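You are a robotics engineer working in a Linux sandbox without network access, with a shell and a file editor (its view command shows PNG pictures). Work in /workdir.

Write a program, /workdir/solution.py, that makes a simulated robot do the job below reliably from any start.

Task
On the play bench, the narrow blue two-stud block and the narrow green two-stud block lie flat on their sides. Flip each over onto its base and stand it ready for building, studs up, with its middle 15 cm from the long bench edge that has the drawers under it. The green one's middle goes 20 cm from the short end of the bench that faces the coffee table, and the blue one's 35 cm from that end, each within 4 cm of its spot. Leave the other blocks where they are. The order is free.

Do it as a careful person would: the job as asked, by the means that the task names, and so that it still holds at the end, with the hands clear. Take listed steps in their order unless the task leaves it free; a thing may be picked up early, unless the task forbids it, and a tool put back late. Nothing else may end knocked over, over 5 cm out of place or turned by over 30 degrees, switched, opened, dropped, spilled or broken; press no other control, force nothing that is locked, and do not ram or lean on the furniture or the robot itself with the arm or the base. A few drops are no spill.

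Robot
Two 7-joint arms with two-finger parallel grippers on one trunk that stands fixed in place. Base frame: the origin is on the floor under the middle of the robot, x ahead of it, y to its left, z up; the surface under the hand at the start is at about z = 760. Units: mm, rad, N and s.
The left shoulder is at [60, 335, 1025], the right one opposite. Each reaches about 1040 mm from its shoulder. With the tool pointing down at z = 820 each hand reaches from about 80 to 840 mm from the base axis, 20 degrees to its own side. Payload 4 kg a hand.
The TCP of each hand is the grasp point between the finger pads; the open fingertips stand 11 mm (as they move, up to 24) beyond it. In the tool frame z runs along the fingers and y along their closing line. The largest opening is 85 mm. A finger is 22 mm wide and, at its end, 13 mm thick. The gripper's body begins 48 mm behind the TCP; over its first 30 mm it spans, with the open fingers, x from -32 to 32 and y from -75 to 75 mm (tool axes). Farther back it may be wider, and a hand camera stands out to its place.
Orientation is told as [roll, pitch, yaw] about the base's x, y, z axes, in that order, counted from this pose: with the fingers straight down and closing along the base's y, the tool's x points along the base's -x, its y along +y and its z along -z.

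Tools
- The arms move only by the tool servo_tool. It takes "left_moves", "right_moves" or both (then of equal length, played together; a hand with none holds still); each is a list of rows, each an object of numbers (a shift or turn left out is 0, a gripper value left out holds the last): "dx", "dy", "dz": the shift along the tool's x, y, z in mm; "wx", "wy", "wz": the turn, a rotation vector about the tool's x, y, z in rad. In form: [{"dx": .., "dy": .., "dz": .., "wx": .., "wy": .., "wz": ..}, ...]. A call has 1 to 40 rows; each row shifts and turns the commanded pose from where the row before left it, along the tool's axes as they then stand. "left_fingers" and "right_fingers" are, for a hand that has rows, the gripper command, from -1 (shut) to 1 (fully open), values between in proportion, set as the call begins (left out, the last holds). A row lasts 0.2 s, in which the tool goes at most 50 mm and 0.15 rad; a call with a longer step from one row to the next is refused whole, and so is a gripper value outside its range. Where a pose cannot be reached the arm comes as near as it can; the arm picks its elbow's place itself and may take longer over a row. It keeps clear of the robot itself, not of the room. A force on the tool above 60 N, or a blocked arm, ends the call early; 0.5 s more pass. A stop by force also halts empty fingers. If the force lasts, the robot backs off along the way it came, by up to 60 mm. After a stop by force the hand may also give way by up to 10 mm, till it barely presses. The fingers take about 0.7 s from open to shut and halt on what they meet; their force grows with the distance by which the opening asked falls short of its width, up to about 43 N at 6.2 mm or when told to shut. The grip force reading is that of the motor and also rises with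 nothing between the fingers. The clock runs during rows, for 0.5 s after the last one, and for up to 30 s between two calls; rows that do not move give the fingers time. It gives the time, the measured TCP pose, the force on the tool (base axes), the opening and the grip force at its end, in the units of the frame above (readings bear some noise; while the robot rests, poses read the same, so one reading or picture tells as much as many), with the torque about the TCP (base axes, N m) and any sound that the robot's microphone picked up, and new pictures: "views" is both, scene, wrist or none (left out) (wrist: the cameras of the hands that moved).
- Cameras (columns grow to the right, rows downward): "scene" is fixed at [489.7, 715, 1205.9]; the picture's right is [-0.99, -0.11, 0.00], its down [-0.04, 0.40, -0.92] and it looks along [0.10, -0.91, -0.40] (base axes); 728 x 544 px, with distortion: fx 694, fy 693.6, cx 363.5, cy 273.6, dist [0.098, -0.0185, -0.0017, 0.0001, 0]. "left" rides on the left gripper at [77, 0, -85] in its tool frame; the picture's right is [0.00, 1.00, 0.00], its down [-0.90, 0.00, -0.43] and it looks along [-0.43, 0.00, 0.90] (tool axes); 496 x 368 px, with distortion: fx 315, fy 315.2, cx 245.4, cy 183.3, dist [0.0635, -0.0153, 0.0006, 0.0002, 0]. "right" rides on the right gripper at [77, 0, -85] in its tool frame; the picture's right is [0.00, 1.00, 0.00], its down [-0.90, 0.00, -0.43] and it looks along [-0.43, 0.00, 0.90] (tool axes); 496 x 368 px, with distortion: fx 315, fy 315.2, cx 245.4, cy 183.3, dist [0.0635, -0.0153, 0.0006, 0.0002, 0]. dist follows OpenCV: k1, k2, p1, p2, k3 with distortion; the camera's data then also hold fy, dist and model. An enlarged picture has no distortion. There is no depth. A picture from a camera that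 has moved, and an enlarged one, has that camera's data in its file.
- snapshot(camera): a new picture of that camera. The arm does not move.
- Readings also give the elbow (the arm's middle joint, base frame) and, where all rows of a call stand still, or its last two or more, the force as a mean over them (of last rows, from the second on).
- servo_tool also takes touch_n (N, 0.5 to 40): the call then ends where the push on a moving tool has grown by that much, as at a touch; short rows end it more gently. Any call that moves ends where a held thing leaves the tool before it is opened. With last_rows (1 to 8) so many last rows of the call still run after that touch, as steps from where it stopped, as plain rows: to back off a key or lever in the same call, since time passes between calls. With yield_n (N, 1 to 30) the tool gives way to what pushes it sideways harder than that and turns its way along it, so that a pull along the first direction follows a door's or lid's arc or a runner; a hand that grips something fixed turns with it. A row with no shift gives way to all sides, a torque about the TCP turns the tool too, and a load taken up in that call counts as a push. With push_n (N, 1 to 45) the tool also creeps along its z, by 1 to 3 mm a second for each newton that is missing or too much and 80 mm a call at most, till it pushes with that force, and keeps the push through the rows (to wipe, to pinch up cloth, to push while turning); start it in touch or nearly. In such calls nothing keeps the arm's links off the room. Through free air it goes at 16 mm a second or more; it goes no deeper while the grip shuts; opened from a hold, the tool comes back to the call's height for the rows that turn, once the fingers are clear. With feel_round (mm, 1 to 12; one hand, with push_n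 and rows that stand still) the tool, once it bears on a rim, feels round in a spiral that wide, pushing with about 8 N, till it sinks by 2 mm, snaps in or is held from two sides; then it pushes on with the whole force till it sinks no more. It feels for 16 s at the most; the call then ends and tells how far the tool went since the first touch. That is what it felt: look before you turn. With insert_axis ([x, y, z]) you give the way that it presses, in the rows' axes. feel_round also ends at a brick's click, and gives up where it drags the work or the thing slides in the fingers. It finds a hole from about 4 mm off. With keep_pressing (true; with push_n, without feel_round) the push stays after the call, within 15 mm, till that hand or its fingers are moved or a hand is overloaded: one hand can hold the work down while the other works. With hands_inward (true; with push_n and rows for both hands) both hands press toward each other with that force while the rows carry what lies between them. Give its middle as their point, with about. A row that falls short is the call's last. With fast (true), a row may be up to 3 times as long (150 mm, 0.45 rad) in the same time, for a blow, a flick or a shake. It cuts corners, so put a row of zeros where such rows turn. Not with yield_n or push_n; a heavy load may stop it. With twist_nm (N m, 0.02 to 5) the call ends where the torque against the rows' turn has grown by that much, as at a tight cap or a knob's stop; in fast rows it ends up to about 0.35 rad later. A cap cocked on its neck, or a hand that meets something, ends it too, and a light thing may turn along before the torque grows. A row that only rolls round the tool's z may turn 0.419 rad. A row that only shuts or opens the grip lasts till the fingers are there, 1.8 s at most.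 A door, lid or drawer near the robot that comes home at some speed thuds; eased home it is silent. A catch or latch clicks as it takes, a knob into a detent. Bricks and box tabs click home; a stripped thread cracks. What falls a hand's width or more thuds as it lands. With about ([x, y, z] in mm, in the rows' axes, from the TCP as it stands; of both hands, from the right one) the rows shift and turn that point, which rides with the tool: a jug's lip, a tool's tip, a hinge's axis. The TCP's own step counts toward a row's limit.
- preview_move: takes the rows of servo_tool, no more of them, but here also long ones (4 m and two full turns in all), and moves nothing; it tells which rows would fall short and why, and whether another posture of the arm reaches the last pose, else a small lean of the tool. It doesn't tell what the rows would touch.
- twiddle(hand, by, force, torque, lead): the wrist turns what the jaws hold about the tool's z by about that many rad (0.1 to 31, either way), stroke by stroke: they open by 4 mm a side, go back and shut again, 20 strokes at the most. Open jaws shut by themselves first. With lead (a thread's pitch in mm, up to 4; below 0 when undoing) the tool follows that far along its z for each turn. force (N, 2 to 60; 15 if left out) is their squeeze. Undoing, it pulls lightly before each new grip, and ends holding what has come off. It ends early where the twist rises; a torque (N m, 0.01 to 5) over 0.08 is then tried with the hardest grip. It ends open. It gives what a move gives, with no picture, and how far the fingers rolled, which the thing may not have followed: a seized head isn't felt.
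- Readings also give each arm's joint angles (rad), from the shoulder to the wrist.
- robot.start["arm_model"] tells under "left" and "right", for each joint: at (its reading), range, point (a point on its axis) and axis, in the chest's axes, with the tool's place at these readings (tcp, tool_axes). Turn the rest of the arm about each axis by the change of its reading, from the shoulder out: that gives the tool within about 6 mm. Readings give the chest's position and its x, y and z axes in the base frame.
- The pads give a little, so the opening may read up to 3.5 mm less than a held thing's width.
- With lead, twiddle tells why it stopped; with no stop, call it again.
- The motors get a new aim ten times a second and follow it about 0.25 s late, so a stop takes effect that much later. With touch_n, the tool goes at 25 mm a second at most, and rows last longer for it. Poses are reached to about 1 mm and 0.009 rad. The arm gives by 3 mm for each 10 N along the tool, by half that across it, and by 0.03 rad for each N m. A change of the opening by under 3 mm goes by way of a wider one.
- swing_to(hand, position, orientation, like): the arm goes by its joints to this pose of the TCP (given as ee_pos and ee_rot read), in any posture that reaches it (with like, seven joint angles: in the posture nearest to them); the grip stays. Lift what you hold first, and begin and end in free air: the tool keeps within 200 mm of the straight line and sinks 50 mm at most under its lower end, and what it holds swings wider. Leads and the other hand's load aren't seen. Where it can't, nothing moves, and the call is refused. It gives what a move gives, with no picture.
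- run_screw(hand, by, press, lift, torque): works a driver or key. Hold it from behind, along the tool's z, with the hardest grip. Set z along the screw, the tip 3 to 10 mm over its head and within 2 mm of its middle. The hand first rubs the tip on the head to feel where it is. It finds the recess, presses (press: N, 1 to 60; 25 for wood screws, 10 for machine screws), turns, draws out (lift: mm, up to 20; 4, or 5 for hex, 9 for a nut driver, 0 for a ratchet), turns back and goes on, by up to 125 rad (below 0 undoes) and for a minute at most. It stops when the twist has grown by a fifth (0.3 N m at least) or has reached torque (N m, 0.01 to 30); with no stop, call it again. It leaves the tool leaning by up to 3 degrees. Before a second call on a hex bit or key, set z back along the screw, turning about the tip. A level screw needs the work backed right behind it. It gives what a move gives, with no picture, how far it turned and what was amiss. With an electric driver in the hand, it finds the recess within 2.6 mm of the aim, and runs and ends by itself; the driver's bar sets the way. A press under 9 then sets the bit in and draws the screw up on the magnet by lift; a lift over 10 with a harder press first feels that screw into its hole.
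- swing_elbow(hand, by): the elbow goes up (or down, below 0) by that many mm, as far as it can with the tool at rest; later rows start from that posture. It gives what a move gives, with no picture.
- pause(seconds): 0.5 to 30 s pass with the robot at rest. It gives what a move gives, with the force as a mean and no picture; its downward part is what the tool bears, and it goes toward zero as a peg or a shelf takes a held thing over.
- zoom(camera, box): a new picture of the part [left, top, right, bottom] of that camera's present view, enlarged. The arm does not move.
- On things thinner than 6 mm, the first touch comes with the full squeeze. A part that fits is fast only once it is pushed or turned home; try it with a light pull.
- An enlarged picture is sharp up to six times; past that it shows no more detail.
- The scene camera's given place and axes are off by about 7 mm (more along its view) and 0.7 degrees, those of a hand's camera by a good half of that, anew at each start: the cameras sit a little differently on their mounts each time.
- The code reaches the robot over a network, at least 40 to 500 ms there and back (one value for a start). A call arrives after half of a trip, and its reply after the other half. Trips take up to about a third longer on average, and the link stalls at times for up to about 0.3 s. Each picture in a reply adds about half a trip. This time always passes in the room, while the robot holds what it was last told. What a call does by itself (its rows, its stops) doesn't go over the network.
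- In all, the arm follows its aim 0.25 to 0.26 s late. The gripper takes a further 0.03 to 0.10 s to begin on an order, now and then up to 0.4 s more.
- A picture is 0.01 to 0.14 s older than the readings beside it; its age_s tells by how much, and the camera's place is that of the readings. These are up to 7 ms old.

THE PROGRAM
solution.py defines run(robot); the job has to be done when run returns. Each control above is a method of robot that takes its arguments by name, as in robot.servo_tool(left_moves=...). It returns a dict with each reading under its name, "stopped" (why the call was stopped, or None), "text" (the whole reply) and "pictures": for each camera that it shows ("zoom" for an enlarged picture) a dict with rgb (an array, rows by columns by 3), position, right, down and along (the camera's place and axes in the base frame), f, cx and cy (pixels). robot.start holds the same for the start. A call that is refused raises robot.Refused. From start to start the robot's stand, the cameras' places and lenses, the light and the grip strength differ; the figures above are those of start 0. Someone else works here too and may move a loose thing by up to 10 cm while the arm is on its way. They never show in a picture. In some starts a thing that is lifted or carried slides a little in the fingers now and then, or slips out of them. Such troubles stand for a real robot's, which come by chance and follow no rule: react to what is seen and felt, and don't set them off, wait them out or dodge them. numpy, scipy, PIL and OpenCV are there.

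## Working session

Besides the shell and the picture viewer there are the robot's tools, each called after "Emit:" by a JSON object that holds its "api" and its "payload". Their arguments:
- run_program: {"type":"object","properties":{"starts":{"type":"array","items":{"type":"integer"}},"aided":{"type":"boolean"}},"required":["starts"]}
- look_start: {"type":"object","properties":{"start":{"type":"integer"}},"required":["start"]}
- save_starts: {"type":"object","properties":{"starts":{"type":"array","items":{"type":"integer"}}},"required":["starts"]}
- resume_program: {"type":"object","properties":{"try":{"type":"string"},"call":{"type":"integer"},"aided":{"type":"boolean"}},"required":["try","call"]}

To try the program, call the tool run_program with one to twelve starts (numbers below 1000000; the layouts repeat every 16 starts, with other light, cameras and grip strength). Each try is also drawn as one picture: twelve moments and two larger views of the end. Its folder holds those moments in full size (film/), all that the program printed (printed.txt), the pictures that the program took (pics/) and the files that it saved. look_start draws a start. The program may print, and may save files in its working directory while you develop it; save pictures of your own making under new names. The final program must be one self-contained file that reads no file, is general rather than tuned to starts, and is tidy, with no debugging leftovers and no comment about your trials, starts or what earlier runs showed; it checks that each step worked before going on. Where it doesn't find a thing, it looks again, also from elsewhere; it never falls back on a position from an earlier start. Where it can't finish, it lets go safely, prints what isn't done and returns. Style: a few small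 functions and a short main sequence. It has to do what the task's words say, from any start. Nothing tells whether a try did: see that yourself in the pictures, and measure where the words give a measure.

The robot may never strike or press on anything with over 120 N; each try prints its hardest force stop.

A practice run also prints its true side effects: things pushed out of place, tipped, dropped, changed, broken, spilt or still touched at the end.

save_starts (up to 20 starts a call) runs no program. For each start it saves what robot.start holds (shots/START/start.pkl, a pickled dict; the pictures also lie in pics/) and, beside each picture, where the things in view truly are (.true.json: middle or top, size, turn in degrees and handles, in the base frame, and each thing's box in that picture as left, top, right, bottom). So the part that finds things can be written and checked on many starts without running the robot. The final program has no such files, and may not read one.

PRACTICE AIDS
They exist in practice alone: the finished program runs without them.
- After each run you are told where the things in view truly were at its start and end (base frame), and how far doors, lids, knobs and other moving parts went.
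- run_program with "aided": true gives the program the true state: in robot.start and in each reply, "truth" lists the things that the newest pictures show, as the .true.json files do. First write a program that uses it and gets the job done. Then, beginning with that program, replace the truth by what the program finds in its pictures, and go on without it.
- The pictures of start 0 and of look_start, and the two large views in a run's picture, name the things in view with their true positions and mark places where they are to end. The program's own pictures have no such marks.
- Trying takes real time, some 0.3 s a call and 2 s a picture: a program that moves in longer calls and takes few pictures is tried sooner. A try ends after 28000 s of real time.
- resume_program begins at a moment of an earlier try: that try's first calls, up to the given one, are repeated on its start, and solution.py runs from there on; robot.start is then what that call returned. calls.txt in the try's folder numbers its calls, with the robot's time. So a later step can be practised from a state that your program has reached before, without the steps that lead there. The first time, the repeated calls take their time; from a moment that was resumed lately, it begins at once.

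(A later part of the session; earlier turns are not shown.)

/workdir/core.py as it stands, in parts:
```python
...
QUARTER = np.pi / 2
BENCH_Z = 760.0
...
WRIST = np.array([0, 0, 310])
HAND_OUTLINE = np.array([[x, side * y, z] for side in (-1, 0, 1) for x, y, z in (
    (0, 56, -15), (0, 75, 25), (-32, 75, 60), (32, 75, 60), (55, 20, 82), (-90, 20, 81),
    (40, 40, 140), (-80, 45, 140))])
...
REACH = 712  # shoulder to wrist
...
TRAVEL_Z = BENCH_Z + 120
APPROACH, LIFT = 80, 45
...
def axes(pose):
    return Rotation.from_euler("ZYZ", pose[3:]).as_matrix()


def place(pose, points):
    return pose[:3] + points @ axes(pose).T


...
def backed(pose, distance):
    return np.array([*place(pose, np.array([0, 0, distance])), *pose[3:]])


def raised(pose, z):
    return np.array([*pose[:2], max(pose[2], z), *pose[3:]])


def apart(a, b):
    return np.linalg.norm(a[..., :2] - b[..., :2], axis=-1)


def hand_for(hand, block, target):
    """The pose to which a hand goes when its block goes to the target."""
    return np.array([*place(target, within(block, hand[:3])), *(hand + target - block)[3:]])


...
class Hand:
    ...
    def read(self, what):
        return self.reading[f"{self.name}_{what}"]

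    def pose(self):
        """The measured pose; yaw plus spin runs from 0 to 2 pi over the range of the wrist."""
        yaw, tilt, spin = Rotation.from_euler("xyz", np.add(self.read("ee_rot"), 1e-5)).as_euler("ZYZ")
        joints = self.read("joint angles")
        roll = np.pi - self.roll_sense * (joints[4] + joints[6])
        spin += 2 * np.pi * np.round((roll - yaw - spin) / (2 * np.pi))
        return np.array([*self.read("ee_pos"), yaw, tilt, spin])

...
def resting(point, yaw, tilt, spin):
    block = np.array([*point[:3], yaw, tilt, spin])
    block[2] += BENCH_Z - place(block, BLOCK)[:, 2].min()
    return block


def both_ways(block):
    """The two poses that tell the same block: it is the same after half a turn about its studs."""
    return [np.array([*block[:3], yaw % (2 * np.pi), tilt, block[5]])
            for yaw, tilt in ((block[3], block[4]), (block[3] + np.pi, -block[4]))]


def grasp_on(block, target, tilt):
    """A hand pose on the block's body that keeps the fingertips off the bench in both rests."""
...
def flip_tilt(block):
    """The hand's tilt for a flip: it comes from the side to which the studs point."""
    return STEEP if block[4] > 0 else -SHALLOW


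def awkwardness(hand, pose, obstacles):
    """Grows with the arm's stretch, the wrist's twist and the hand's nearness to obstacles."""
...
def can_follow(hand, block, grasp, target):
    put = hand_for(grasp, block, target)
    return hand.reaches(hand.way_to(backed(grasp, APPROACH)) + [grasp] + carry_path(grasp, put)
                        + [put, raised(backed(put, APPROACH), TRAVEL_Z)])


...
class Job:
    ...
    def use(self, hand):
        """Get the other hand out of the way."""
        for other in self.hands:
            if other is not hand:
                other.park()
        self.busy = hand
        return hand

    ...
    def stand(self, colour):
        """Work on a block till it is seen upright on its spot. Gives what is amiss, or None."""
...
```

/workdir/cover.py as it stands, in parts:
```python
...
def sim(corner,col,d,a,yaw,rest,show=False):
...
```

```bash
cd /workdir && cat core.py
```

```text
"""Stand the green and the blue two-stud block, studs up, on their spots on the play bench.

A pose is [x, y, z, yaw, tilt, spin]: a place in mm and ZYZ Euler angles. A block's z axis runs
toward its studs and a hand's from the fingers to the wrist; a hand closes along its y axis.
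"""
import itertools

import cv2
import numpy as np
from scipy.optimize import minimize
from scipy.spatial.transform import Rotation

QUARTER = np.pi / 2
BENCH_Z = 760.0
SPOTS = {"green": (150, 200), "blue": (150, 350)}  # from the drawer edge, from the short end
SPOT_TOLERANCE = 25
MOVES_PER_PASS = 7

# The ways a block can rest: height of its middle, tilt, spin.
RESTS = {"base": (29, 0, 0), "side": (16.5, QUARTER, 0),
         "end": (33, QUARTER, QUARTER), "studs": (29, np.pi, 0)}
BODY = np.array(list(itertools.product((-16.5, 16.5), (-33, 33), (-29, 9))))
STUD = np.array([[r * np.cos(a), r * np.sin(a), z] for r, z in ((14.5, 9), (14.5, 24), (11, 29))
                 for a in np.radians(range(0, 360, 30))])
BLOCK_PARTS = (BODY, STUD + [0, 16.5, 0], STUD - [0, 16.5, 0])
BLOCK = np.vstack(BLOCK_PARTS)
GOOD_MATCH = 0.82

TOOL_AXES = np.diag([-1.0, 1.0, -1.0])
CAMERA, CAMERA_ALONG = np.array([-77, 0, 85]), np.array([0.43, 0, -0.9])
WRIST = np.array([0, 0, 310])
HAND_OUTLINE = np.array([[x, side * y, z] for side in (-1, 0, 1) for x, y, z in (
    (0, 56, -15), (0, 75, 25), (-32, 75, 60), (32, 75, 60), (55, 20, 82), (-90, 20, 81),
    (40, 40, 140), (-80, 45, 140))])
ELBOW_UP = [0, 0.2, 0, 1.6, 0, 0.9, 0]
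REACH = 712  # shoulder to wrist
LOOK_DOWN = 0.44  # the tilt at which a hand's camera looks straight down
STEEP, SHALLOW = np.radians(50), np.radians(40)  # tilts of a flip: camera above, camera below
TRAVEL_Z = BENCH_Z + 120
APPROACH, LIFT = 80, 45
OPEN, SHUT = 1.0, -1.0


# ---------------------------------------------------------------- geometry

def axes(pose):
    return Rotation.from_euler("ZYZ", pose[3:]).as_matrix()


def place(pose, points):
    return pose[:3] + points @ axes(pose).T


def within(pose, points):
    return (points - pose[:3]) @ axes(pose)


def backed(pose, distance):
    return np.array([*place(pose, np.array([0, 0, distance])), *pose[3:]])


def raised(pose, z):
    return np.array([*pose[:2], max(pose[2], z), *pose[3:]])


def apart(a, b):
    return np.linalg.norm(a[..., :2] - b[..., :2], axis=-1)


def hand_for(hand, block, target):
    """The pose to which a hand goes when its block goes to the target."""
    return np.array([*place(target, within(block, hand[:3])), *(hand + target - block)[3:]])


def lean_and_roll(pose):
    """A pose in terms that, changed evenly, roll the hand while its wrist takes a short way."""
    yaw, tilt, spin = pose[3:]
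    return np.array([*pose[:3], -tilt * np.sin(yaw), tilt * np.cos(yaw), yaw + spin])


def tool_axes(state):
    lean, roll = Rotation.from_rotvec([[*state[3:5], 0], [0, 0, state[5]]]).as_matrix()
    return lean @ roll @ TOOL_AXES


# ---------------------------------------------------------------- seeing

def project(picture, points):
    seen = points - picture["position"]
    depth = np.maximum(seen @ picture["along"], 10)
    x, y = seen @ picture["right"] / depth, seen @ picture["down"] / depth
    r2 = np.minimum(x * x + y * y, 2)
    bulge = 1 + picture["dist"][0] * r2 + picture["dist"][1] * r2 * r2
    return np.stack([picture["cx"] + picture["f"] * x * bulge,
                     picture["cy"] + picture["fy"] * y * bulge], -1)


def point_at(picture, u, v, z):
    ray = picture["along"] + ((u - picture["cx"]) * picture["right"]
                              + (v - picture["cy"]) * picture["down"]) / picture["f"]
    return picture["position"] + ray * (z - picture["position"][2]) / ray[2]


def find_bench(picture):
    """The pose of the bench's near right corner (x inward, y along the drawer edge), or None."""
    shade = np.log(cv2.GaussianBlur(picture["rgb"][..., 1].astype(np.float32), (0, 0), 1) + 10)
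    middle = np.array([*picture["position"][:2], BENCH_Z])
    outward, lengthwise = np.arange(0, 320, 2), np.arange(-60, 160, 3)

    def edge(inward, along):
        grid = middle - outward[:, None, None] * inward + lengthwise[:, None] * along
        samples = cv2.remap(shade, project(picture, grid).astype(np.float32), None,
                            cv2.INTER_LINEAR, borderMode=cv2.BORDER_REPLICATE)
        drop = np.clip(samples[:-2] - samples[2:], 0, 0.4).mean(1)
        return drop.max(), outward[drop.argmax() + 1]

    def corner(yaw):
        x, y, _ = axes([0, 0, 0, yaw, 0, 0]).T
        (front, depth), (end, width) = edge(x, y), edge(y, x)
        return front * end, min(front, end), np.array([*(middle - depth * x - width * y), yaw, 0, 0])

    _, weakest, pose = max(map(corner, np.radians(np.arange(-15, 15.1, 0.5))), key=lambda c: c[0])
    return pose if weakest > 0.2 else None


def patches(picture, colour):
    """A mask for each patch of that colour that lies wholly in the picture."""
    red, green, blue = cv2.split(cv2.GaussianBlur(picture["rgb"].astype(np.float32), (0, 0), 0.8))
    own, other = (blue, green) if colour == "blue" else (green, blue)
    mask = cv2.dilate((own > 1.15 * np.maximum(red, other) + 4).astype(np.uint8), None)
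    contours, _ = cv2.findContours(mask, cv2.RETR_EXTERNAL, cv2.CHAIN_APPROX_SIMPLE)
    found = [cv2.drawContours(np.zeros_like(mask), [contour], 0, 1, cv2.FILLED)
             for contour in contours if cv2.contourArea(contour) > 500]
    return [patch for patch in found if patch[1:-1, 1:-1].sum() == patch.sum()]


def patch_at(picture, colour, pose):
    """The patch of that colour which lies nearest to a place, or None."""
    pixel = project(picture, pose[:3])[::-1]
    return min(patches(picture, colour), default=None,
               key=lambda patch: np.linalg.norm(np.argwhere(patch).mean(0) - pixel))


def match(picture, patch, block):
    """How well a block in that pose covers the patch, from 0 to 1."""
    drawn = np.zeros_like(patch)
    for part in BLOCK_PARTS:
        pixels = np.round(16 * project(picture, place(block, part))).astype(np.int32)
        cv2.fillConvexPoly(drawn, cv2.convexHull(pixels), 1, shift=4)
    return np.count_nonzero(drawn & patch) / np.count_nonzero(drawn | patch)


def refine(picture, patch, block):
    """The best (match, pose) that sliding and turning the block on the bench gives."""
    steps = np.diag([6, 6, 0, 0.15, 0, 0])[[0, 1, 3]]
    best = minimize(lambda v: -match(picture, patch, block + v @ steps), np.zeros(3),
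                    method="Nelder-Mead",
                    options={"xatol": 0.03, "fatol": 1e-3, "initial_simplex": np.eye(4, 3)})
    return -best.fun, block + best.x @ steps


def fit(picture, patch, rest):
    """The best (match, pose) of a block that rests that way."""
    height, tilt, spin = RESTS[rest]
    middle = point_at(picture, *np.argwhere(patch).mean(0)[::-1], BENCH_Z + height)
    guesses = [backed(np.array([*middle, yaw, tilt, spin]), 5 * np.sin(tilt))
               for yaw in np.radians(range(0, 360, 20))]
    guesses.sort(key=lambda guess: -match(picture, patch, guess))
    return max((refine(picture, patch, guess) for guess in guesses[:3]), key=lambda f: f[0])


def find_block(picture, colour, bench):
    """The pose of the thing on the bench that looks most like the block, or None."""
    fits = [fit(picture, patch, rest) for patch in patches(picture, colour) for rest in RESTS]
    fits = [(score, block) for score, block in fits
            if score > GOOD_MATCH and within(bench, block[:3])[:2].min() > 0]
    return max(fits, key=lambda f: f[0])[1] if fits else None


# ---------------------------------------------------------------- moving

class Hand:
    def __init__(self, robot, name):
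        model = robot.start["arm_model"][name]
        self.robot, self.name, self.reading = robot, name, robot.start
        self.shoulder = np.add(model["point"][1], robot.start["chest position"])
        self.roll_sense = np.sign(np.dot(model["axis"][6], model["tool_axes"][2]))
        self.side = np.sign(self.shoulder[1])
        self.home = np.array([540, 350 * self.side, BENCH_Z + 320, np.pi, LOOK_DOWN, 0])
        self.aim = self.pose()

    def read(self, what):
        return self.reading[f"{self.name}_{what}"]

    def pose(self):
        """The measured pose; yaw plus spin runs from 0 to 2 pi over the range of the wrist."""
        yaw, tilt, spin = Rotation.from_euler("xyz", np.add(self.read("ee_rot"), 1e-5)).as_euler("ZYZ")
        joints = self.read("joint angles")
        roll = np.pi - self.roll_sense * (joints[4] + joints[6])
        spin += 2 * np.pi * np.round((roll - yaw - spin) / (2 * np.pi))
        return np.array([*self.read("ee_pos"), yaw, tilt, spin])

    def rows(self, path, step, turn):
        last, rows = lean_and_roll(self.aim), []
        for goal in map(lean_and_roll, path):
            way = goal - last
            count = max(np.linalg.norm(way[:3]) / step, (np.hypot(*way[3:5]) + abs(way[5])) / turn, 1)
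            for state in np.linspace(last, goal, int(np.ceil(count)) + 1)[1:]:
                row = [*(state - last)[:3] @ tool_axes(last),
                       *Rotation.from_matrix(tool_axes(last).T @ tool_axes(state)).as_rotvec()]
                rows.append(dict(zip(("dx", "dy", "dz", "wx", "wy", "wz"), map(float, row))))
                last = state
        return rows

    def reaches(self, path):
        try:
            reply = self.robot.preview_move(**{f"{self.name}_moves": self.rows(path, 150, 0.4)})
        except self.robot.Refused:
            return False
        return "short" not in reply["text"]

    def move(self, path, step=40, **options):
        """Go through the poses; tell whether the hand arrived without a stop."""
        rows = self.rows(path, step, 0.145) + [{"dx": 0.0}]
        for first in range(0, len(rows), 40):
            self.reading = self.robot.servo_tool(
                **{f"{self.name}_moves": rows[first:first + 40]}, **options)
            if self.reading["stopped"]:
                break
        miss = np.abs(lean_and_roll(self.pose()) - lean_and_roll(path[-1]))
        arrived = not self.reading["stopped"] and miss[:3].max() < 7 and miss[3:].max() < 0.04
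        self.aim = path[-1] if arrived else self.pose()
        return arrived

    def way_to(self, pose):
        return [raised(self.aim, TRAVEL_Z), raised(pose, TRAVEL_Z), pose]

    def park(self):
        """Go home, high above the bench, and take the usual posture there."""
        if np.array_equal(self.aim, self.home):
            return
        if self.aim[2] < BENCH_Z + 200:
            self.move(self.way_to(self.home))
        try:
            self.reading = self.robot.swing_to(hand=self.name, position=self.home[:3].tolist(),
                                               orientation=[0, LOOK_DOWN, np.pi], like=ELBOW_UP)
            self.aim = self.pose() if self.reading["stopped"] else self.home
        except self.robot.Refused:
            self.move(self.way_to(self.home))

    def grip(self, fingers):
        self.reading = self.robot.servo_tool(
            **{f"{self.name}_moves": [{"dx": 0.0}], f"{self.name}_fingers": fingers})

    def picture(self):
        return self.robot.snapshot(camera=self.name)["pictures"][self.name]

    def look_down(self, x, y, height):
        """A picture from straight above a place on the bench."""
        pose = np.array([x, y, BENCH_Z, np.pi, LOOK_DOWN, 0])
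        pose[:3] = place(pose, -CAMERA - height * CAMERA_ALONG)
        if not self.move(self.way_to(pose)):
            self.park()
            self.move(self.way_to(pose))
        return self.picture()


# ---------------------------------------------------------------- planning

def resting(point, yaw, tilt, spin):
    block = np.array([*point[:3], yaw, tilt, spin])
    block[2] += BENCH_Z - place(block, BLOCK)[:, 2].min()
    return block


def both_ways(block):
    """The two poses that tell the same block: it is the same after half a turn about its studs."""
    return [np.array([*block[:3], yaw % (2 * np.pi), tilt, block[5]])
            for yaw, tilt in ((block[3], block[4]), (block[3] + np.pi, -block[4]))]


def grasp_on(block, target, tilt):
    """A hand pose on the block's body that keeps the fingertips off the bench in both rests."""
    offset = np.array([0, 0, -10.0])
    for pose in (block, target):
        height = 32 if block[5] else 30 if pose[4] == 0 else 26
        offset = offset + axes(pose)[2] * max(0, BENCH_Z + height - place(pose, offset)[2])
    return np.array([*place(block, offset), block[3], tilt, 0])


def flip_tilt(block):
    """The hand's tilt for a flip: it comes from the side to which the studs point."""
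    return STEEP if block[4] > 0 else -SHALLOW


def awkwardness(hand, pose, obstacles):
    """Grows with the arm's stretch, the wrist's twist and the hand's nearness to obstacles."""
    stretch = np.array([np.linalg.norm(place(p, WRIST) - hand.shoulder)
                        for p in (pose, raised(backed(pose, APPROACH), TRAVEL_Z))])
    points = place(pose, HAND_OUTLINE)
    gaps = apart(points[points[:, 2] < BENCH_Z + 100, None], obstacles)
    if stretch.max() > REACH or gaps.min(initial=np.inf) < 25:
        return np.inf
    return np.mean(((stretch - 500) / 150) ** 2) + (pose[3] - np.pi) ** 2 / 4


def plans(hand, block, spot, stopovers, obstacles, flip):
    """Each (cost, block, grasp, target) that flips the block by a quarter turn, or only moves it.

    A block that ends upright goes to its spot, any other to a stopover where it can be flipped.
    """
    for start in both_ways(block):
        tilt = start[4] - np.sign(start[4]) * QUARTER * flip
        for point, yaw in itertools.product(stopovers if tilt else [spot],
                                            np.radians(range(0, 361, 30))):
            target = resting(point, yaw, tilt, block[5])
            cost = apart(start, target) / 200 + abs(yaw - start[3]) / 3
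            if tilt:
                cost += min(awkwardness(hand, grasp_on(way, way, flip_tilt(way)), obstacles)
                            for way in both_ways(target))
            if cost == np.inf:
                continue
            for lean in [flip_tilt(start)] if flip else (-0.6, -0.3, 0, 0.3, 0.6):
                grasp = grasp_on(start, target, lean)
                yield (cost + awkwardness(hand, grasp, obstacles)
                       + awkwardness(hand, hand_for(grasp, start, target), obstacles),
                       start, grasp, target)


def carry_path(grasp, put):
    return [raised(grasp, grasp[2] + LIFT), raised(put, put[2] + LIFT)]


def can_follow(hand, block, grasp, target):
    put = hand_for(grasp, block, target)
    return hand.reaches(hand.way_to(backed(grasp, APPROACH)) + [grasp] + carry_path(grasp, put)
                        + [put, raised(backed(put, APPROACH), TRAVEL_Z)])


# ---------------------------------------------------------------- handling

def holds(hand, block):
    return abs(hand.read("finger_gap") - (33 if block[5] else 66) + 1) < 4


def pick(hand, colour, block, grasp):
    """Look once more from close by, go in by touch and grip. Gives the block's pose, or None."""
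    if not hand.move(hand.way_to(backed(grasp, APPROACH))):
        return None
    picture = hand.picture()
    patch = patch_at(picture, colour, block)
    if patch is None:
        return None
    score, seen = refine(picture, patch, block)
    if score < GOOD_MATCH or apart(seen, block) > 20 or abs(seen[3] - block[3]) > 0.2:
        return None
    grasp = hand_for(grasp, block, seen)
    if hand.move([backed(grasp, APPROACH - 20), grasp], step=5, touch_n=5):
        hand.grip(SHUT)
        if holds(hand, block):
            return seen
    return None


def put_down(hand, block, target):
    """Carry the block low over the bench and, unless it has slipped out, lower it till it stands."""
    hand.move(carry_path(hand.aim, hand_for(hand.aim, block, target)), step=25)
    if hand.read("finger_gap") > 10:
        hand.move([np.array([*hand.aim[:2], BENCH_Z + 15, *hand.aim[3:]])], step=2.5, touch_n=3)


def let_go(hand):
    hand.grip(OPEN)
    hand.move([backed(hand.aim, APPROACH)], step=20)


# ---------------------------------------------------------------- the job

class Job:
    def __init__(self, robot):
        self.hands = [Hand(robot, "right"), Hand(robot, "left")]
        self.busy, self.bench, self.blocks = None, None, {}

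    def nearest_hands(self, point):
        return sorted(self.hands, key=lambda h: apart(h.shoulder, point) - 100 * (h is self.busy))

    def use(self, hand):
        """Get the other hand out of the way."""
        for other in self.hands:
            if other is not hand:
                other.park()
        self.busy = hand
        return hand

    def survey(self, wanted):
        """Look down from one place after another till the bench and the wanted blocks are found."""
        for x, y in ((620, -230), (620, 230), (680, -150), (680, 150), (570, -300), (650, 420)):
            if all(colour in self.blocks for colour in wanted):
                return
            picture = self.use(self.hands[y > 0]).look_down(x, y, 470)
            if self.bench is None:
                self.bench = find_bench(picture)
            if self.bench is not None:
                for colour in set(wanted) - set(self.blocks):
                    block = find_block(picture, colour, self.bench)
                    if block is not None:
                        self.blocks[colour] = block

    def inspect(self, colour, near):
        """The block's pose from a slanted and an overhead look near a place, or None."""
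        hand = self.use(self.nearest_hands(near)[0])
        scores = np.zeros(len(RESTS))
        for aside in (140 * hand.side, 0):
            picture = hand.look_down(near[0], near[1] + aside, 330)
            patch = patch_at(picture, colour, near)
            if patch is not None:
                fits = [fit(picture, patch, rest) for rest in RESTS]
                scores += [score / 2 for score, _ in fits]
                near = fits[scores.argmax()][1]
        return near if scores.max() > GOOD_MATCH else None

    def locate(self, colour):
        for _ in range(4):
            self.survey([colour])
            if colour not in self.blocks:
                break
            block = self.inspect(colour, self.blocks.pop(colour))
            if block is not None:
                self.blocks[colour] = block
                return block
        return None

    def plan(self, colour, spot):
        """The easiest (hand, block, grasp, target) that an arm can follow, or None."""
        block = self.blocks[colour]
        obstacles = np.array([point for other, pose in self.blocks.items() if other != colour
                              for point in place(pose, BLOCK)]).reshape(-1, 3)
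        along = max(within(self.bench, block[:3])[1], 120)
        stopovers = [place(self.bench, np.array([depth, along + shift, 0]))
                     for depth in (90, 140) for shift in (0, 100, 200)]
        for flip, hand in itertools.product((True, False) if block[4] else (False,),
                                            self.nearest_hands(block)):
            ranked = sorted(plans(hand, block, spot, stopovers, obstacles, flip), key=lambda p: p[0])
            for cost, *plan in ranked[:12]:
                if cost < np.inf and can_follow(self.use(hand), *plan):
                    return hand, *plan
        return None

    def stand(self, colour):
        """Work on a block till it is seen upright on its spot. Gives what is amiss, or None."""
        spot = place(self.bench, np.array([*SPOTS[colour], 0]))
        for moves_left in range(MOVES_PER_PASS, -1, -1):
            block = self.locate(colour)
            if block is None:
                return "was not found on the bench"
            if block[4] == 0 and apart(block, spot) < SPOT_TOLERANCE:
                return None
            plan = self.plan(colour, spot) if moves_left else None
            if plan is None:
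                return "could not be brought upright onto its spot"
            hand, block, grasp, target = plan
            held = pick(hand, colour, block, grasp)
            if held is not None:
                put_down(hand, held, target)
                self.blocks[colour] = resting(hand.aim, *target[3:])
            let_go(hand)


def run(robot):
    job = Job(robot)
    job.survey(SPOTS)
    amiss = dict.fromkeys(SPOTS, "was not moved, since the bench's corner was not found")
    if job.bench is not None:
        for _ in range(2):  # the second pass checks the first and mends what has changed since
            amiss = {colour: job.stand(colour) for colour in SPOTS}
    for hand in job.hands:
        hand.park()
    for colour, trouble in amiss.items():
        print(f"Not done: the {colour} block {trouble}." if trouble
              else f"The {colour} block stands on its spot.")
```

```bash
cd /workdir && cat dev.py && cat cover.py && ls runs
```

```text
# ======== development wrapper
np.set_printoptions(precision=1, suppress=True, linewidth=200)
LOG = []
def _f(p):
    return None if p is None else '[%.0f %.0f %.0f|%.0f %.0f %.0f]' % (*p[:3], *np.degrees(p[3:]))
def _truth(r):
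    return [(t['centre'], t['yaw'], t['tilt']) for t in r.get('truth', []) if t['name'] == 'two-stud block']
def _log(*a):
    LOG.append(' '.join(str(x) for x in a))
def _state(self):
    r = self.reading
    return f"t={r['time_s']} gap {self.read('finger_gap')} j {np.array(self.read('joint angles'))} elb {self.read('elbow')[2]:.0f} " + str({k: v for k, v in r.items() if 'sound' in k or 'heard' in k} or '') + (r['stopped'] or '')[:110]
_move = Hand.move
def move(self, path, step=40, **o):
    ok = _move(self, path, step, **o)
    _log('  move', self.name, _f(path[-1]), 'miss', (lean_and_roll(self.pose()) - lean_and_roll(path[-1])) * [1, 1, 1, 57, 57, 57], ok, _state(self))
    if step == 25 and 'truth' in self.reading: _log('  HELD', _f(self.pose()), _truth(self.robot.snapshot(camera=self.name)))
    return ok
Hand.move = move
_park = Hand.park
def park(self):
    r = self.reading; _park(self)
    if r is not self.reading: _log('  park', self.name, (lean_and_roll(self.pose()) - lean_and_roll(self.home)) * [1, 1, 1, 57, 57, 57], _state(self))
Hand.park = park
_grip = Hand.grip
def grip(self, f):
    _grip(self, f); _log('  grip', f, self.read('finger_force'), self.read('wrist_force'), 'z', self.read('ee_pos')[2], _state(self))
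Hand.grip = grip
def picture(self):
    r = self.robot.snapshot(camera=self.name); _log('  pic', _truth(r)); return r['pictures'][self.name]
Hand.picture = picture
_reaches = Hand.reaches
def reaches(self, path):
    ok = _reaches(self, path)
    if not ok:
        try: why = self.robot.preview_move(**{f"{self.name}_moves": self.rows(path, 150, 0.4)})['text'][:170]
        except Exception as e: why = repr(e)
        _log('  unreachable', _f(path[3]), _f(path[-2]), why)
    return ok
Hand.reaches = reaches
_fit, _refine, _plan, _inspect, _bench = fit, refine, Job.plan, Job.inspect, find_bench
_depth = [0]
def fit(p, m, rest):
    _depth[0] += 1; s, b = _fit(p, m, rest); _depth[0] -= 1
    _log('    fit', rest, round(s, 3), _f(b)); return s, b
def refine(p, m, b, **k):
    s, o = _refine(p, m, b, **k)
    if not _depth[0]: _log('  REFINE', round(s, 3), _f(b), '->', _f(o))
    return s, o
def plan(self, *a):
    p = _plan(self, *a); _log('PLAN', p and (p[0].name, [_f(x) for x in p[1:]])); return p
Job.plan = plan
def inspect(self, c, n):
    b = _inspect(self, c, n); _log('SEEN', c, _f(b)); return b
Job.inspect = inspect
def find_bench(p):
    b = _bench(p); _log('BENCH', _f(b)); return b
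_run = run
def run(robot):
    try: _run(robot)
    finally: open('log.txt', 'w').write('\n'.join(LOG) + '\n')
import core,pickle,time,sys
from core import *
class R: start=pickle.load(open('shots/0/start.pkl','rb'))
core.can_follow=lambda *a:True
Hand.park=lambda s:None
f=lambda p:'[%.0f %.0f %.0f|%.0f %.0f %.0f]' % (*p[:3], *np.degrees(p[3:]))
def sim(corner,col,d,a,yaw,rest,show=False):
    j=Job(R); j.bench=np.array([*corner,760,0,0,0.]); P=lambda d,a:place(j.bench,np.array([d,a,0.]))
    j.blocks={'green':resting(P(150,200),1,0,0),'blue':resting(P(164,560),0,QUARTER,0)}
    j.blocks[col]=resting(P(d,a),np.radians(yaw),*RESTS[rest][1:]); spot=P(*SPOTS[col])
    for n in range(1,6):
        p=j.plan(col,spot)
        if p is None: return 'X' if n==1 else 'x'
        j.busy=p[0]
        if show: print('  ',p[0].name,[f(x) for x in (*p[1:],hand_for(p[2],p[1],p[3]))])
        t=p[3]; j.blocks[col]=t if t[4]>=0 else both_ways(t)[1]
        if t[4]==0: return str(n)
    return 'L'
if __name__=='__main__':
  for c in ((500,-350),(550,-350),(550,-400)):
    t=time.time(); print(c); sim(c,'green',226,110,180,'side',1); sim(c,'blue',164,560,0,'side',1); print(time.time()-t)
  for c in ((500,-350),(550,-400)):
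    for col,d,a in (('green',226,110),('green',310,110),('green',150,200),('blue',164,560),('blue',255,500),('blue',70,560),('blue',150,350),('blue',190,310)):
        print(c,col,d,a,''.join(sim(c,col,d,a,y,'side') for y in range(0,360,30)),flush=True)
002_start0
003_start0
003_start1
003_start11
003_start12
003_start13
003_start4
003_start8
003_start9
004_start0
004_start1
```

View /workdir/start0/pics/000_scene.png

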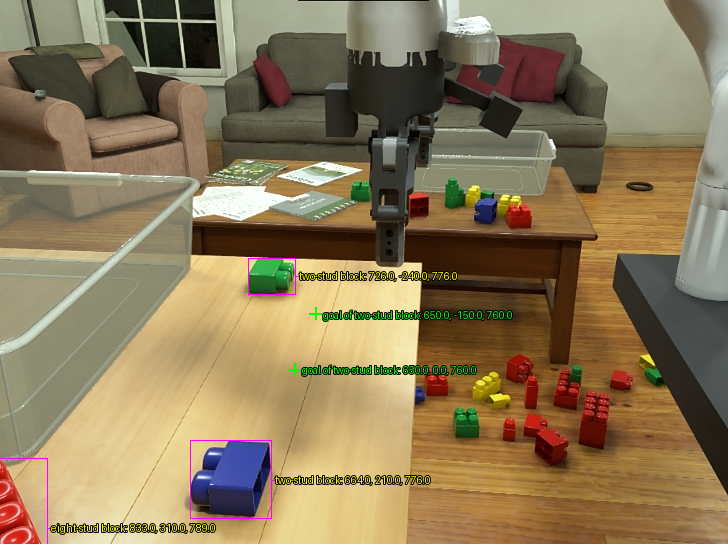

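```bash
cd /workdir && time python cover.py
```

```text
(500, -350)
   right ['[726 -240 776|180 90 0]', '[725 -240 786|180 50 0]', '[650 -150 789|90 0 0]', '[650 -160 790|90 -40 0]']
   left ['[664 210 776|180 -90 0]', '[654 210 786|180 17 0]', '[590 210 776|240 -90 0]', '[585 201 786|240 17 0]']
   left ['[590 210 776|240 -90 0]', '[590 211 786|240 -40 0]', '[650 0 789|180 0 0]', '[640 0 790|180 50 0]']
1.0301756858825684
(550, -350)
   right ['[776 -240 776|180 90 0]', '[775 -240 786|180 50 0]', '[700 -150 789|60 0 0]', '[695 -158 790|60 -40 0]']
   left ['[714 210 776|180 -90 0]', '[704 210 786|180 34 0]', '[640 210 776|240 -90 0]', '[635 201 786|240 34 0]']
   left ['[640 210 776|240 -90 0]', '[635 201 786|240 34 0]', '[640 210 776|240 -90 0]', '[635 201 786|240 34 0]']
   left ['[640 210 776|240 -90 0]', '[635 201 786|240 34 0]', '[640 210 776|240 -90 0]', '[635 201 786|240 34 0]']
   left ['[640 210 776|240 -90 0]', '[635 201 786|240 34 0]', '[640 210 776|240 -90 0]', '[635 201 786|240 34 0]']
   left ['[640 210 776|240 -90 0]', '[635 201 786|240 34 0]', '[640 210 776|240 -90 0]', '[635 201 786|240 34 0]']
4.462448835372925
(550, -400)
   right ['[776 -290 776|180 90 0]', '[775 -290 786|180 50 0]', '[700 -200 789|60 0 0]', '[695 -208 790|60 -40 0]']
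   left ['[714 160 776|180 -90 0]', '[704 160 786|180 34 0]', '[640 160 776|240 -90 0]', '[635 151 786|240 34 0]']
   left ['[640 160 776|60 90 0]', '[635 151 786|60 17 0]', '[640 160 776|120 90 0]', '[645 151 786|120 17 0]']
   left ['[640 160 776|300 -90 0]', '[640 161 786|300 -40 0]', '[700 -50 789|180 0 0]', '[690 -50 790|180 50 0]']
1.7243468761444092
(500, -350) green 226 110 222211111122
(500, -350) green 310 110 222X11111X22
(500, -350) green 150 200 222111111122
(500, -350) blue 164 560 222111111122
(500, -350) blue 255 500 222111111222
(500, -350) blue 70 560 221111111122
(500, -350) blue 150 350 222111122222
(500, -350) blue 190 310 X22112X2222X
(550, -400) green 226 110 322X11111X33
(550, -400) green 310 110 32XXX1111XX3
(550, -400) green 150 200 333111111133
(550, -400) blue 164 560 333111111123
(550, -400) blue 255 500 LLXX11111X2L
(550, -400) blue 70 560 331111111123
(550, -400) blue 150 350 222111122232
(550, -400) blue 190 310 XXX112X22X2X
real	1m54.348s
user	1m53.759s
sys	0m0.263s
```

```bash
cd /workdir && cp core.py core_v2.py && python - <<'E'
s=open('core.py').read()
a=s.index('def awkwardness'); b=s.index('def carry_path')
s=s[:a]+'''def awkwardness(hand, pose, obstacles):
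    """Grows with the arm's stretch, the wrist's twist and the hand's nearness to obstacles."""
    stretch = np.array([np.linalg.norm(place(p, WRIST) - hand.shoulder)
                        for p in (pose, raised(backed(pose, APPROACH), TRAVEL_Z))])
    if stretch.max() >= REACH:
        return np.inf
    points = place(pose, HAND_OUTLINE)
    gap = apart(points[points[:, 2] < BENCH_Z + 100, None], obstacles).min(initial=np.inf)
    return (np.mean(((stretch - 500) / 200) ** 2) + 60 / (REACH - stretch.max())
            + (pose[3] - np.pi) ** 2 / 4 + (50 / (gap + 1)) ** 3)


def plans(hand, block, spot, stopovers, obstacles):
    """Each (cost, hand, block, grasp, target) that flips the block by a quarter turn or moves it.

    A block that ends upright goes to its spot, any other to a stopover where it can be flipped.
    """
    for start, flip in itertools.product(both_ways(block), {False, block[4] != 0}):
        tilt = start[4] - np.sign(start[4]) * QUARTER * flip
        for point, yaw in itertools.product(stopovers if tilt else [spot],
                                            np.radians(range(0, 361, 30))):
            target = resting(point, yaw, tilt, block[5])
            cost = apart(start, target) / 200 + abs(yaw - start[3]) / 3
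            if tilt:
                cost += EXTRA_MOVE + min(awkwardness(hand, grasp_on(way, way, flip_tilt(way)), obstacles)
                                         for way in both_ways(target))
            for lean in [flip_tilt(start)] if flip else (-0.6, -0.3, 0, 0.3, 0.6):
                grasp = grasp_on(start, target, lean)
                yield (cost + awkwardness(hand, grasp, obstacles)
                       + awkwardness(hand, hand_for(grasp, start, target), obstacles),
                       hand, start, grasp, target)


'''+s[b:]
a=s.index('        for flip, hand in itertools.product((True'); b=s.index('    def stand(')
s=s[:a]+'''        ranked = sorted((plan for hand in self.hands
                         for plan in plans(hand, block, spot, stopovers, obstacles)), key=lambda p: p[0])
        for cost, hand, *plan in ranked[:40]:
            if cost < np.inf and can_follow(self.use(hand), *plan):
                return hand, *plan
        return None

'''+s[b:]
s=s.replace('REACH = 712  # shoulder to wrist','REACH = 730  # shoulder to wrist\nEXTRA_MOVE = 5  # the cost of setting a block down on the way')
s=s.replace('''    return Rotation.from_euler("ZYZ", pose[3:]).as_matrix()
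''','''    yaw, tilt, spin = (cv2.Rodrigues(turn)[0] for turn in np.eye(3)[[2, 1, 2]] * np.c_[pose[3:]])
    return yaw @ tilt @ spin
''')
open('core.py','w').write(s)
E
python - <<'E'
import sys; sys.path.insert(0,'/workdir')
from core import *
import timeit
p=np.array([1,2,3,.3,.5,.7])
print(np.abs(axes(p)-Rotation.from_euler("ZYZ", p[3:]).as_matrix()).max())
print(timeit.timeit(lambda:axes(p),number=2000)/2000*1e6, timeit.timeit(lambda:Rotation.from_euler("ZYZ", p[3:]).as_matrix(),number=2000)/2000*1e6)
def ax2(pose):
    (ca,cb,cc),(sa,sb,sc)=np.cos(pose[3:]).tolist(),np.sin(pose[3:]).tolist()
    return np.array([[ca*cb*cc-sa*sc,-ca*cb*sc-sa*cc,ca*sb],[sa*cb*cc+ca*sc,-sa*cb*sc+ca*cc,sa*sb],[-sb*cc,sb*sc,cb]])
print(np.abs(ax2(p)-axes(p)).max(),timeit.timeit(lambda:ax2(p),number=2000)/2000*1e6)
E
nproc
```

```text
3.3306690738754696e-16
51.24549149991253 15.564804499945241
1.1102230246251565e-16 3.933211000003212
2
```

```bash
cd /workdir && python - <<'E'
s=open('core.py').read()
s=s.replace('''    yaw, tilt, spin = (cv2.Rodrigues(turn)[0] for turn in np.eye(3)[[2, 1, 2]] * np.c_[pose[3:]])
    return yaw @ tilt @ spin
''','''    return Rotation.from_euler("ZYZ", pose[3:]).as_matrix()
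''')
open('core.py','w').write(s)
s=open('cover.py').read()
a=s.index("if __name__")
s=s[:a]+'''def row(t):
    c,col,d,a=t
    return f"{c} {col} {d} {a} "+''.join(sim(c,col,d,a,y,'side') for y in range(0,360,30))
if __name__=='__main__':
  for c in ((500,-350),(550,-350),(550,-400)):
    t=time.time(); print(c); sim(c,'green',226,110,180,'side',1); sim(c,'blue',164,560,0,'side',1); print(time.time()-t)
  if len(sys.argv)>1:
    from multiprocessing import Pool
    for r in Pool(2).imap(row,[(c,*x) for c in ((550,-400),) for x in (('green',226,110),('green',310,110),('green',150,200),('blue',164,560),('blue',255,500),('blue',70,560),('blue',150,350),('blue',190,310))]): print(r,flush=True)
'''
open('cover.py','w').write(s)
E
time python cover.py all
```

```text
(500, -350)
   right ['[726 -240 776|180 90 0]', '[725 -240 786|180 50 0]', '[650 -150 789|90 0 0]', '[650 -160 790|90 -40 0]']
   left ['[664 210 776|180 -90 0]', '[654 210 786|180 17 0]', '[590 210 776|240 -90 0]', '[585 201 786|240 17 0]']
   left ['[590 210 776|240 -90 0]', '[590 211 786|240 -40 0]', '[650 0 789|120 0 0]', '[645 8 790|120 50 0]']
3.4224767684936523
(550, -350)
   right ['[776 -240 776|180 90 0]', '[775 -240 786|180 50 0]', '[700 -150 789|60 0 0]', '[695 -158 790|60 -40 0]']
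   left ['[714 210 776|180 -90 0]', '[704 210 786|180 17 0]', '[640 210 776|270 -90 0]', '[640 200 786|270 17 0]']
   left ['[640 210 776|270 -90 0]', '[640 211 786|270 -40 0]', '[700 0 789|150 0 0]', '[692 5 790|150 50 0]']
3.2665858268737793
(550, -400)
   right ['[776 -290 776|180 90 0]', '[775 -290 786|180 50 0]', '[700 -200 789|60 0 0]', '[695 -208 790|60 -40 0]']
   left ['[714 160 776|180 -90 0]', '[704 160 786|180 17 0]', '[640 260 776|270 -90 0]', '[640 250 786|270 17 0]']
   left ['[640 260 776|270 -90 0]', '[640 261 786|270 -40 0]', '[700 -50 789|150 0 0]', '[692 -45 790|150 50 0]']
3.293140411376953
(550, -400) green 226 110 222X11111X22
(550, -400) green 310 110 222X11111XX2
(550, -400) green 150 200 222111111122
(550, -400) blue 164 560 222111111122
(550, -400) blue 255 500 22XX11111X22
(550, -400) blue 70 560 221111111122
(550, -400) blue 150 350 222111122222
(550, -400) blue 190 310 233111222222
real	1m48.462s
user	3m18.700s
sys	0m0.184s
```

```bash
cd /workdir && cat core.py dev.py > solution.py
```

```text
(no output)
```

Emit:
{"api": "run_program", "payload": {"starts": [0,1,2], "aided": true}}

```text
start 0: the program ran to its end; ended at 337 s after 172 calls; force stops 0; side effects: none; picture: runs/005_start0/film.png
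truly, at the start (base frame, mm): two-stud block middle [664.0, 210.0, 776.0], turned -90.0 degrees; two-stud block middle [726.0, -240.0, 776.0], turned -90.0 degrees; eight-stud block middle [833.0, 310.0, 789.0], turned -47.0 degrees; right bench drawer middle [723.0, 25.0, 632.0], slid to 0.0 (shut 0.0, open 360.0)
truly, at the end (base frame, mm): two-stud block middle [591.0, 208.0, 776.0], turned -30.0 degrees; two-stud block middle [652.0, -146.0, 789.0], turned 180.0 degrees; eight-stud block middle [833.0, 310.0, 789.0], turned -47.0 degrees
truly, parts that move: right bench drawer slides from 0 (shut) to 360 (open) mm: 0 at the start, 0 to 0 on the way, 0 at the end
The green block stands on its spot.
Not done: the blue block could not be brought upright onto its spot.

start 1: the program ran to its end; ended at 198 s after 87 calls; force stops 0; side effects: none; picture: runs/005_start1/film.png
truly, at the start (base frame, mm): two-stud block middle [714.0, 160.0, 776.0], turned -90.0 degrees; two-stud block middle [776.0, -290.0, 776.0], turned -90.0 degrees
truly, at the end (base frame, mm): two-stud block middle [695.0, -41.0, 789.0], turned -120.0 degrees; two-stud block middle [699.0, -195.0, 789.0], turned 150.0 degrees; square block middle [882.0, 384.0, 789.0], turned -42.0 degrees
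The green block stands on its spot.
The blue block stands on its spot.

start 2: the program ran to its end; ended at 217 s after 107 calls; force stops 0; side effects: none; picture: runs/005_start2/film.png
truly, at the start (base frame, mm): two-stud block middle [714.0, 210.0, 776.0], turned -90.0 degrees; two-stud block middle [776.0, -240.0, 776.0], turned -90.0 degrees
truly, at the end (base frame, mm): two-stud block middle [697.0, -3.0, 789.0], turned 60.0 degrees; two-stud block middle [702.0, -154.0, 789.0], turned 30.0 degrees; eight-stud block middle [883.0, 310.0, 789.0], turned -47.0 degrees
The green block stands on its spot.
The blue block stands on its spot.
```

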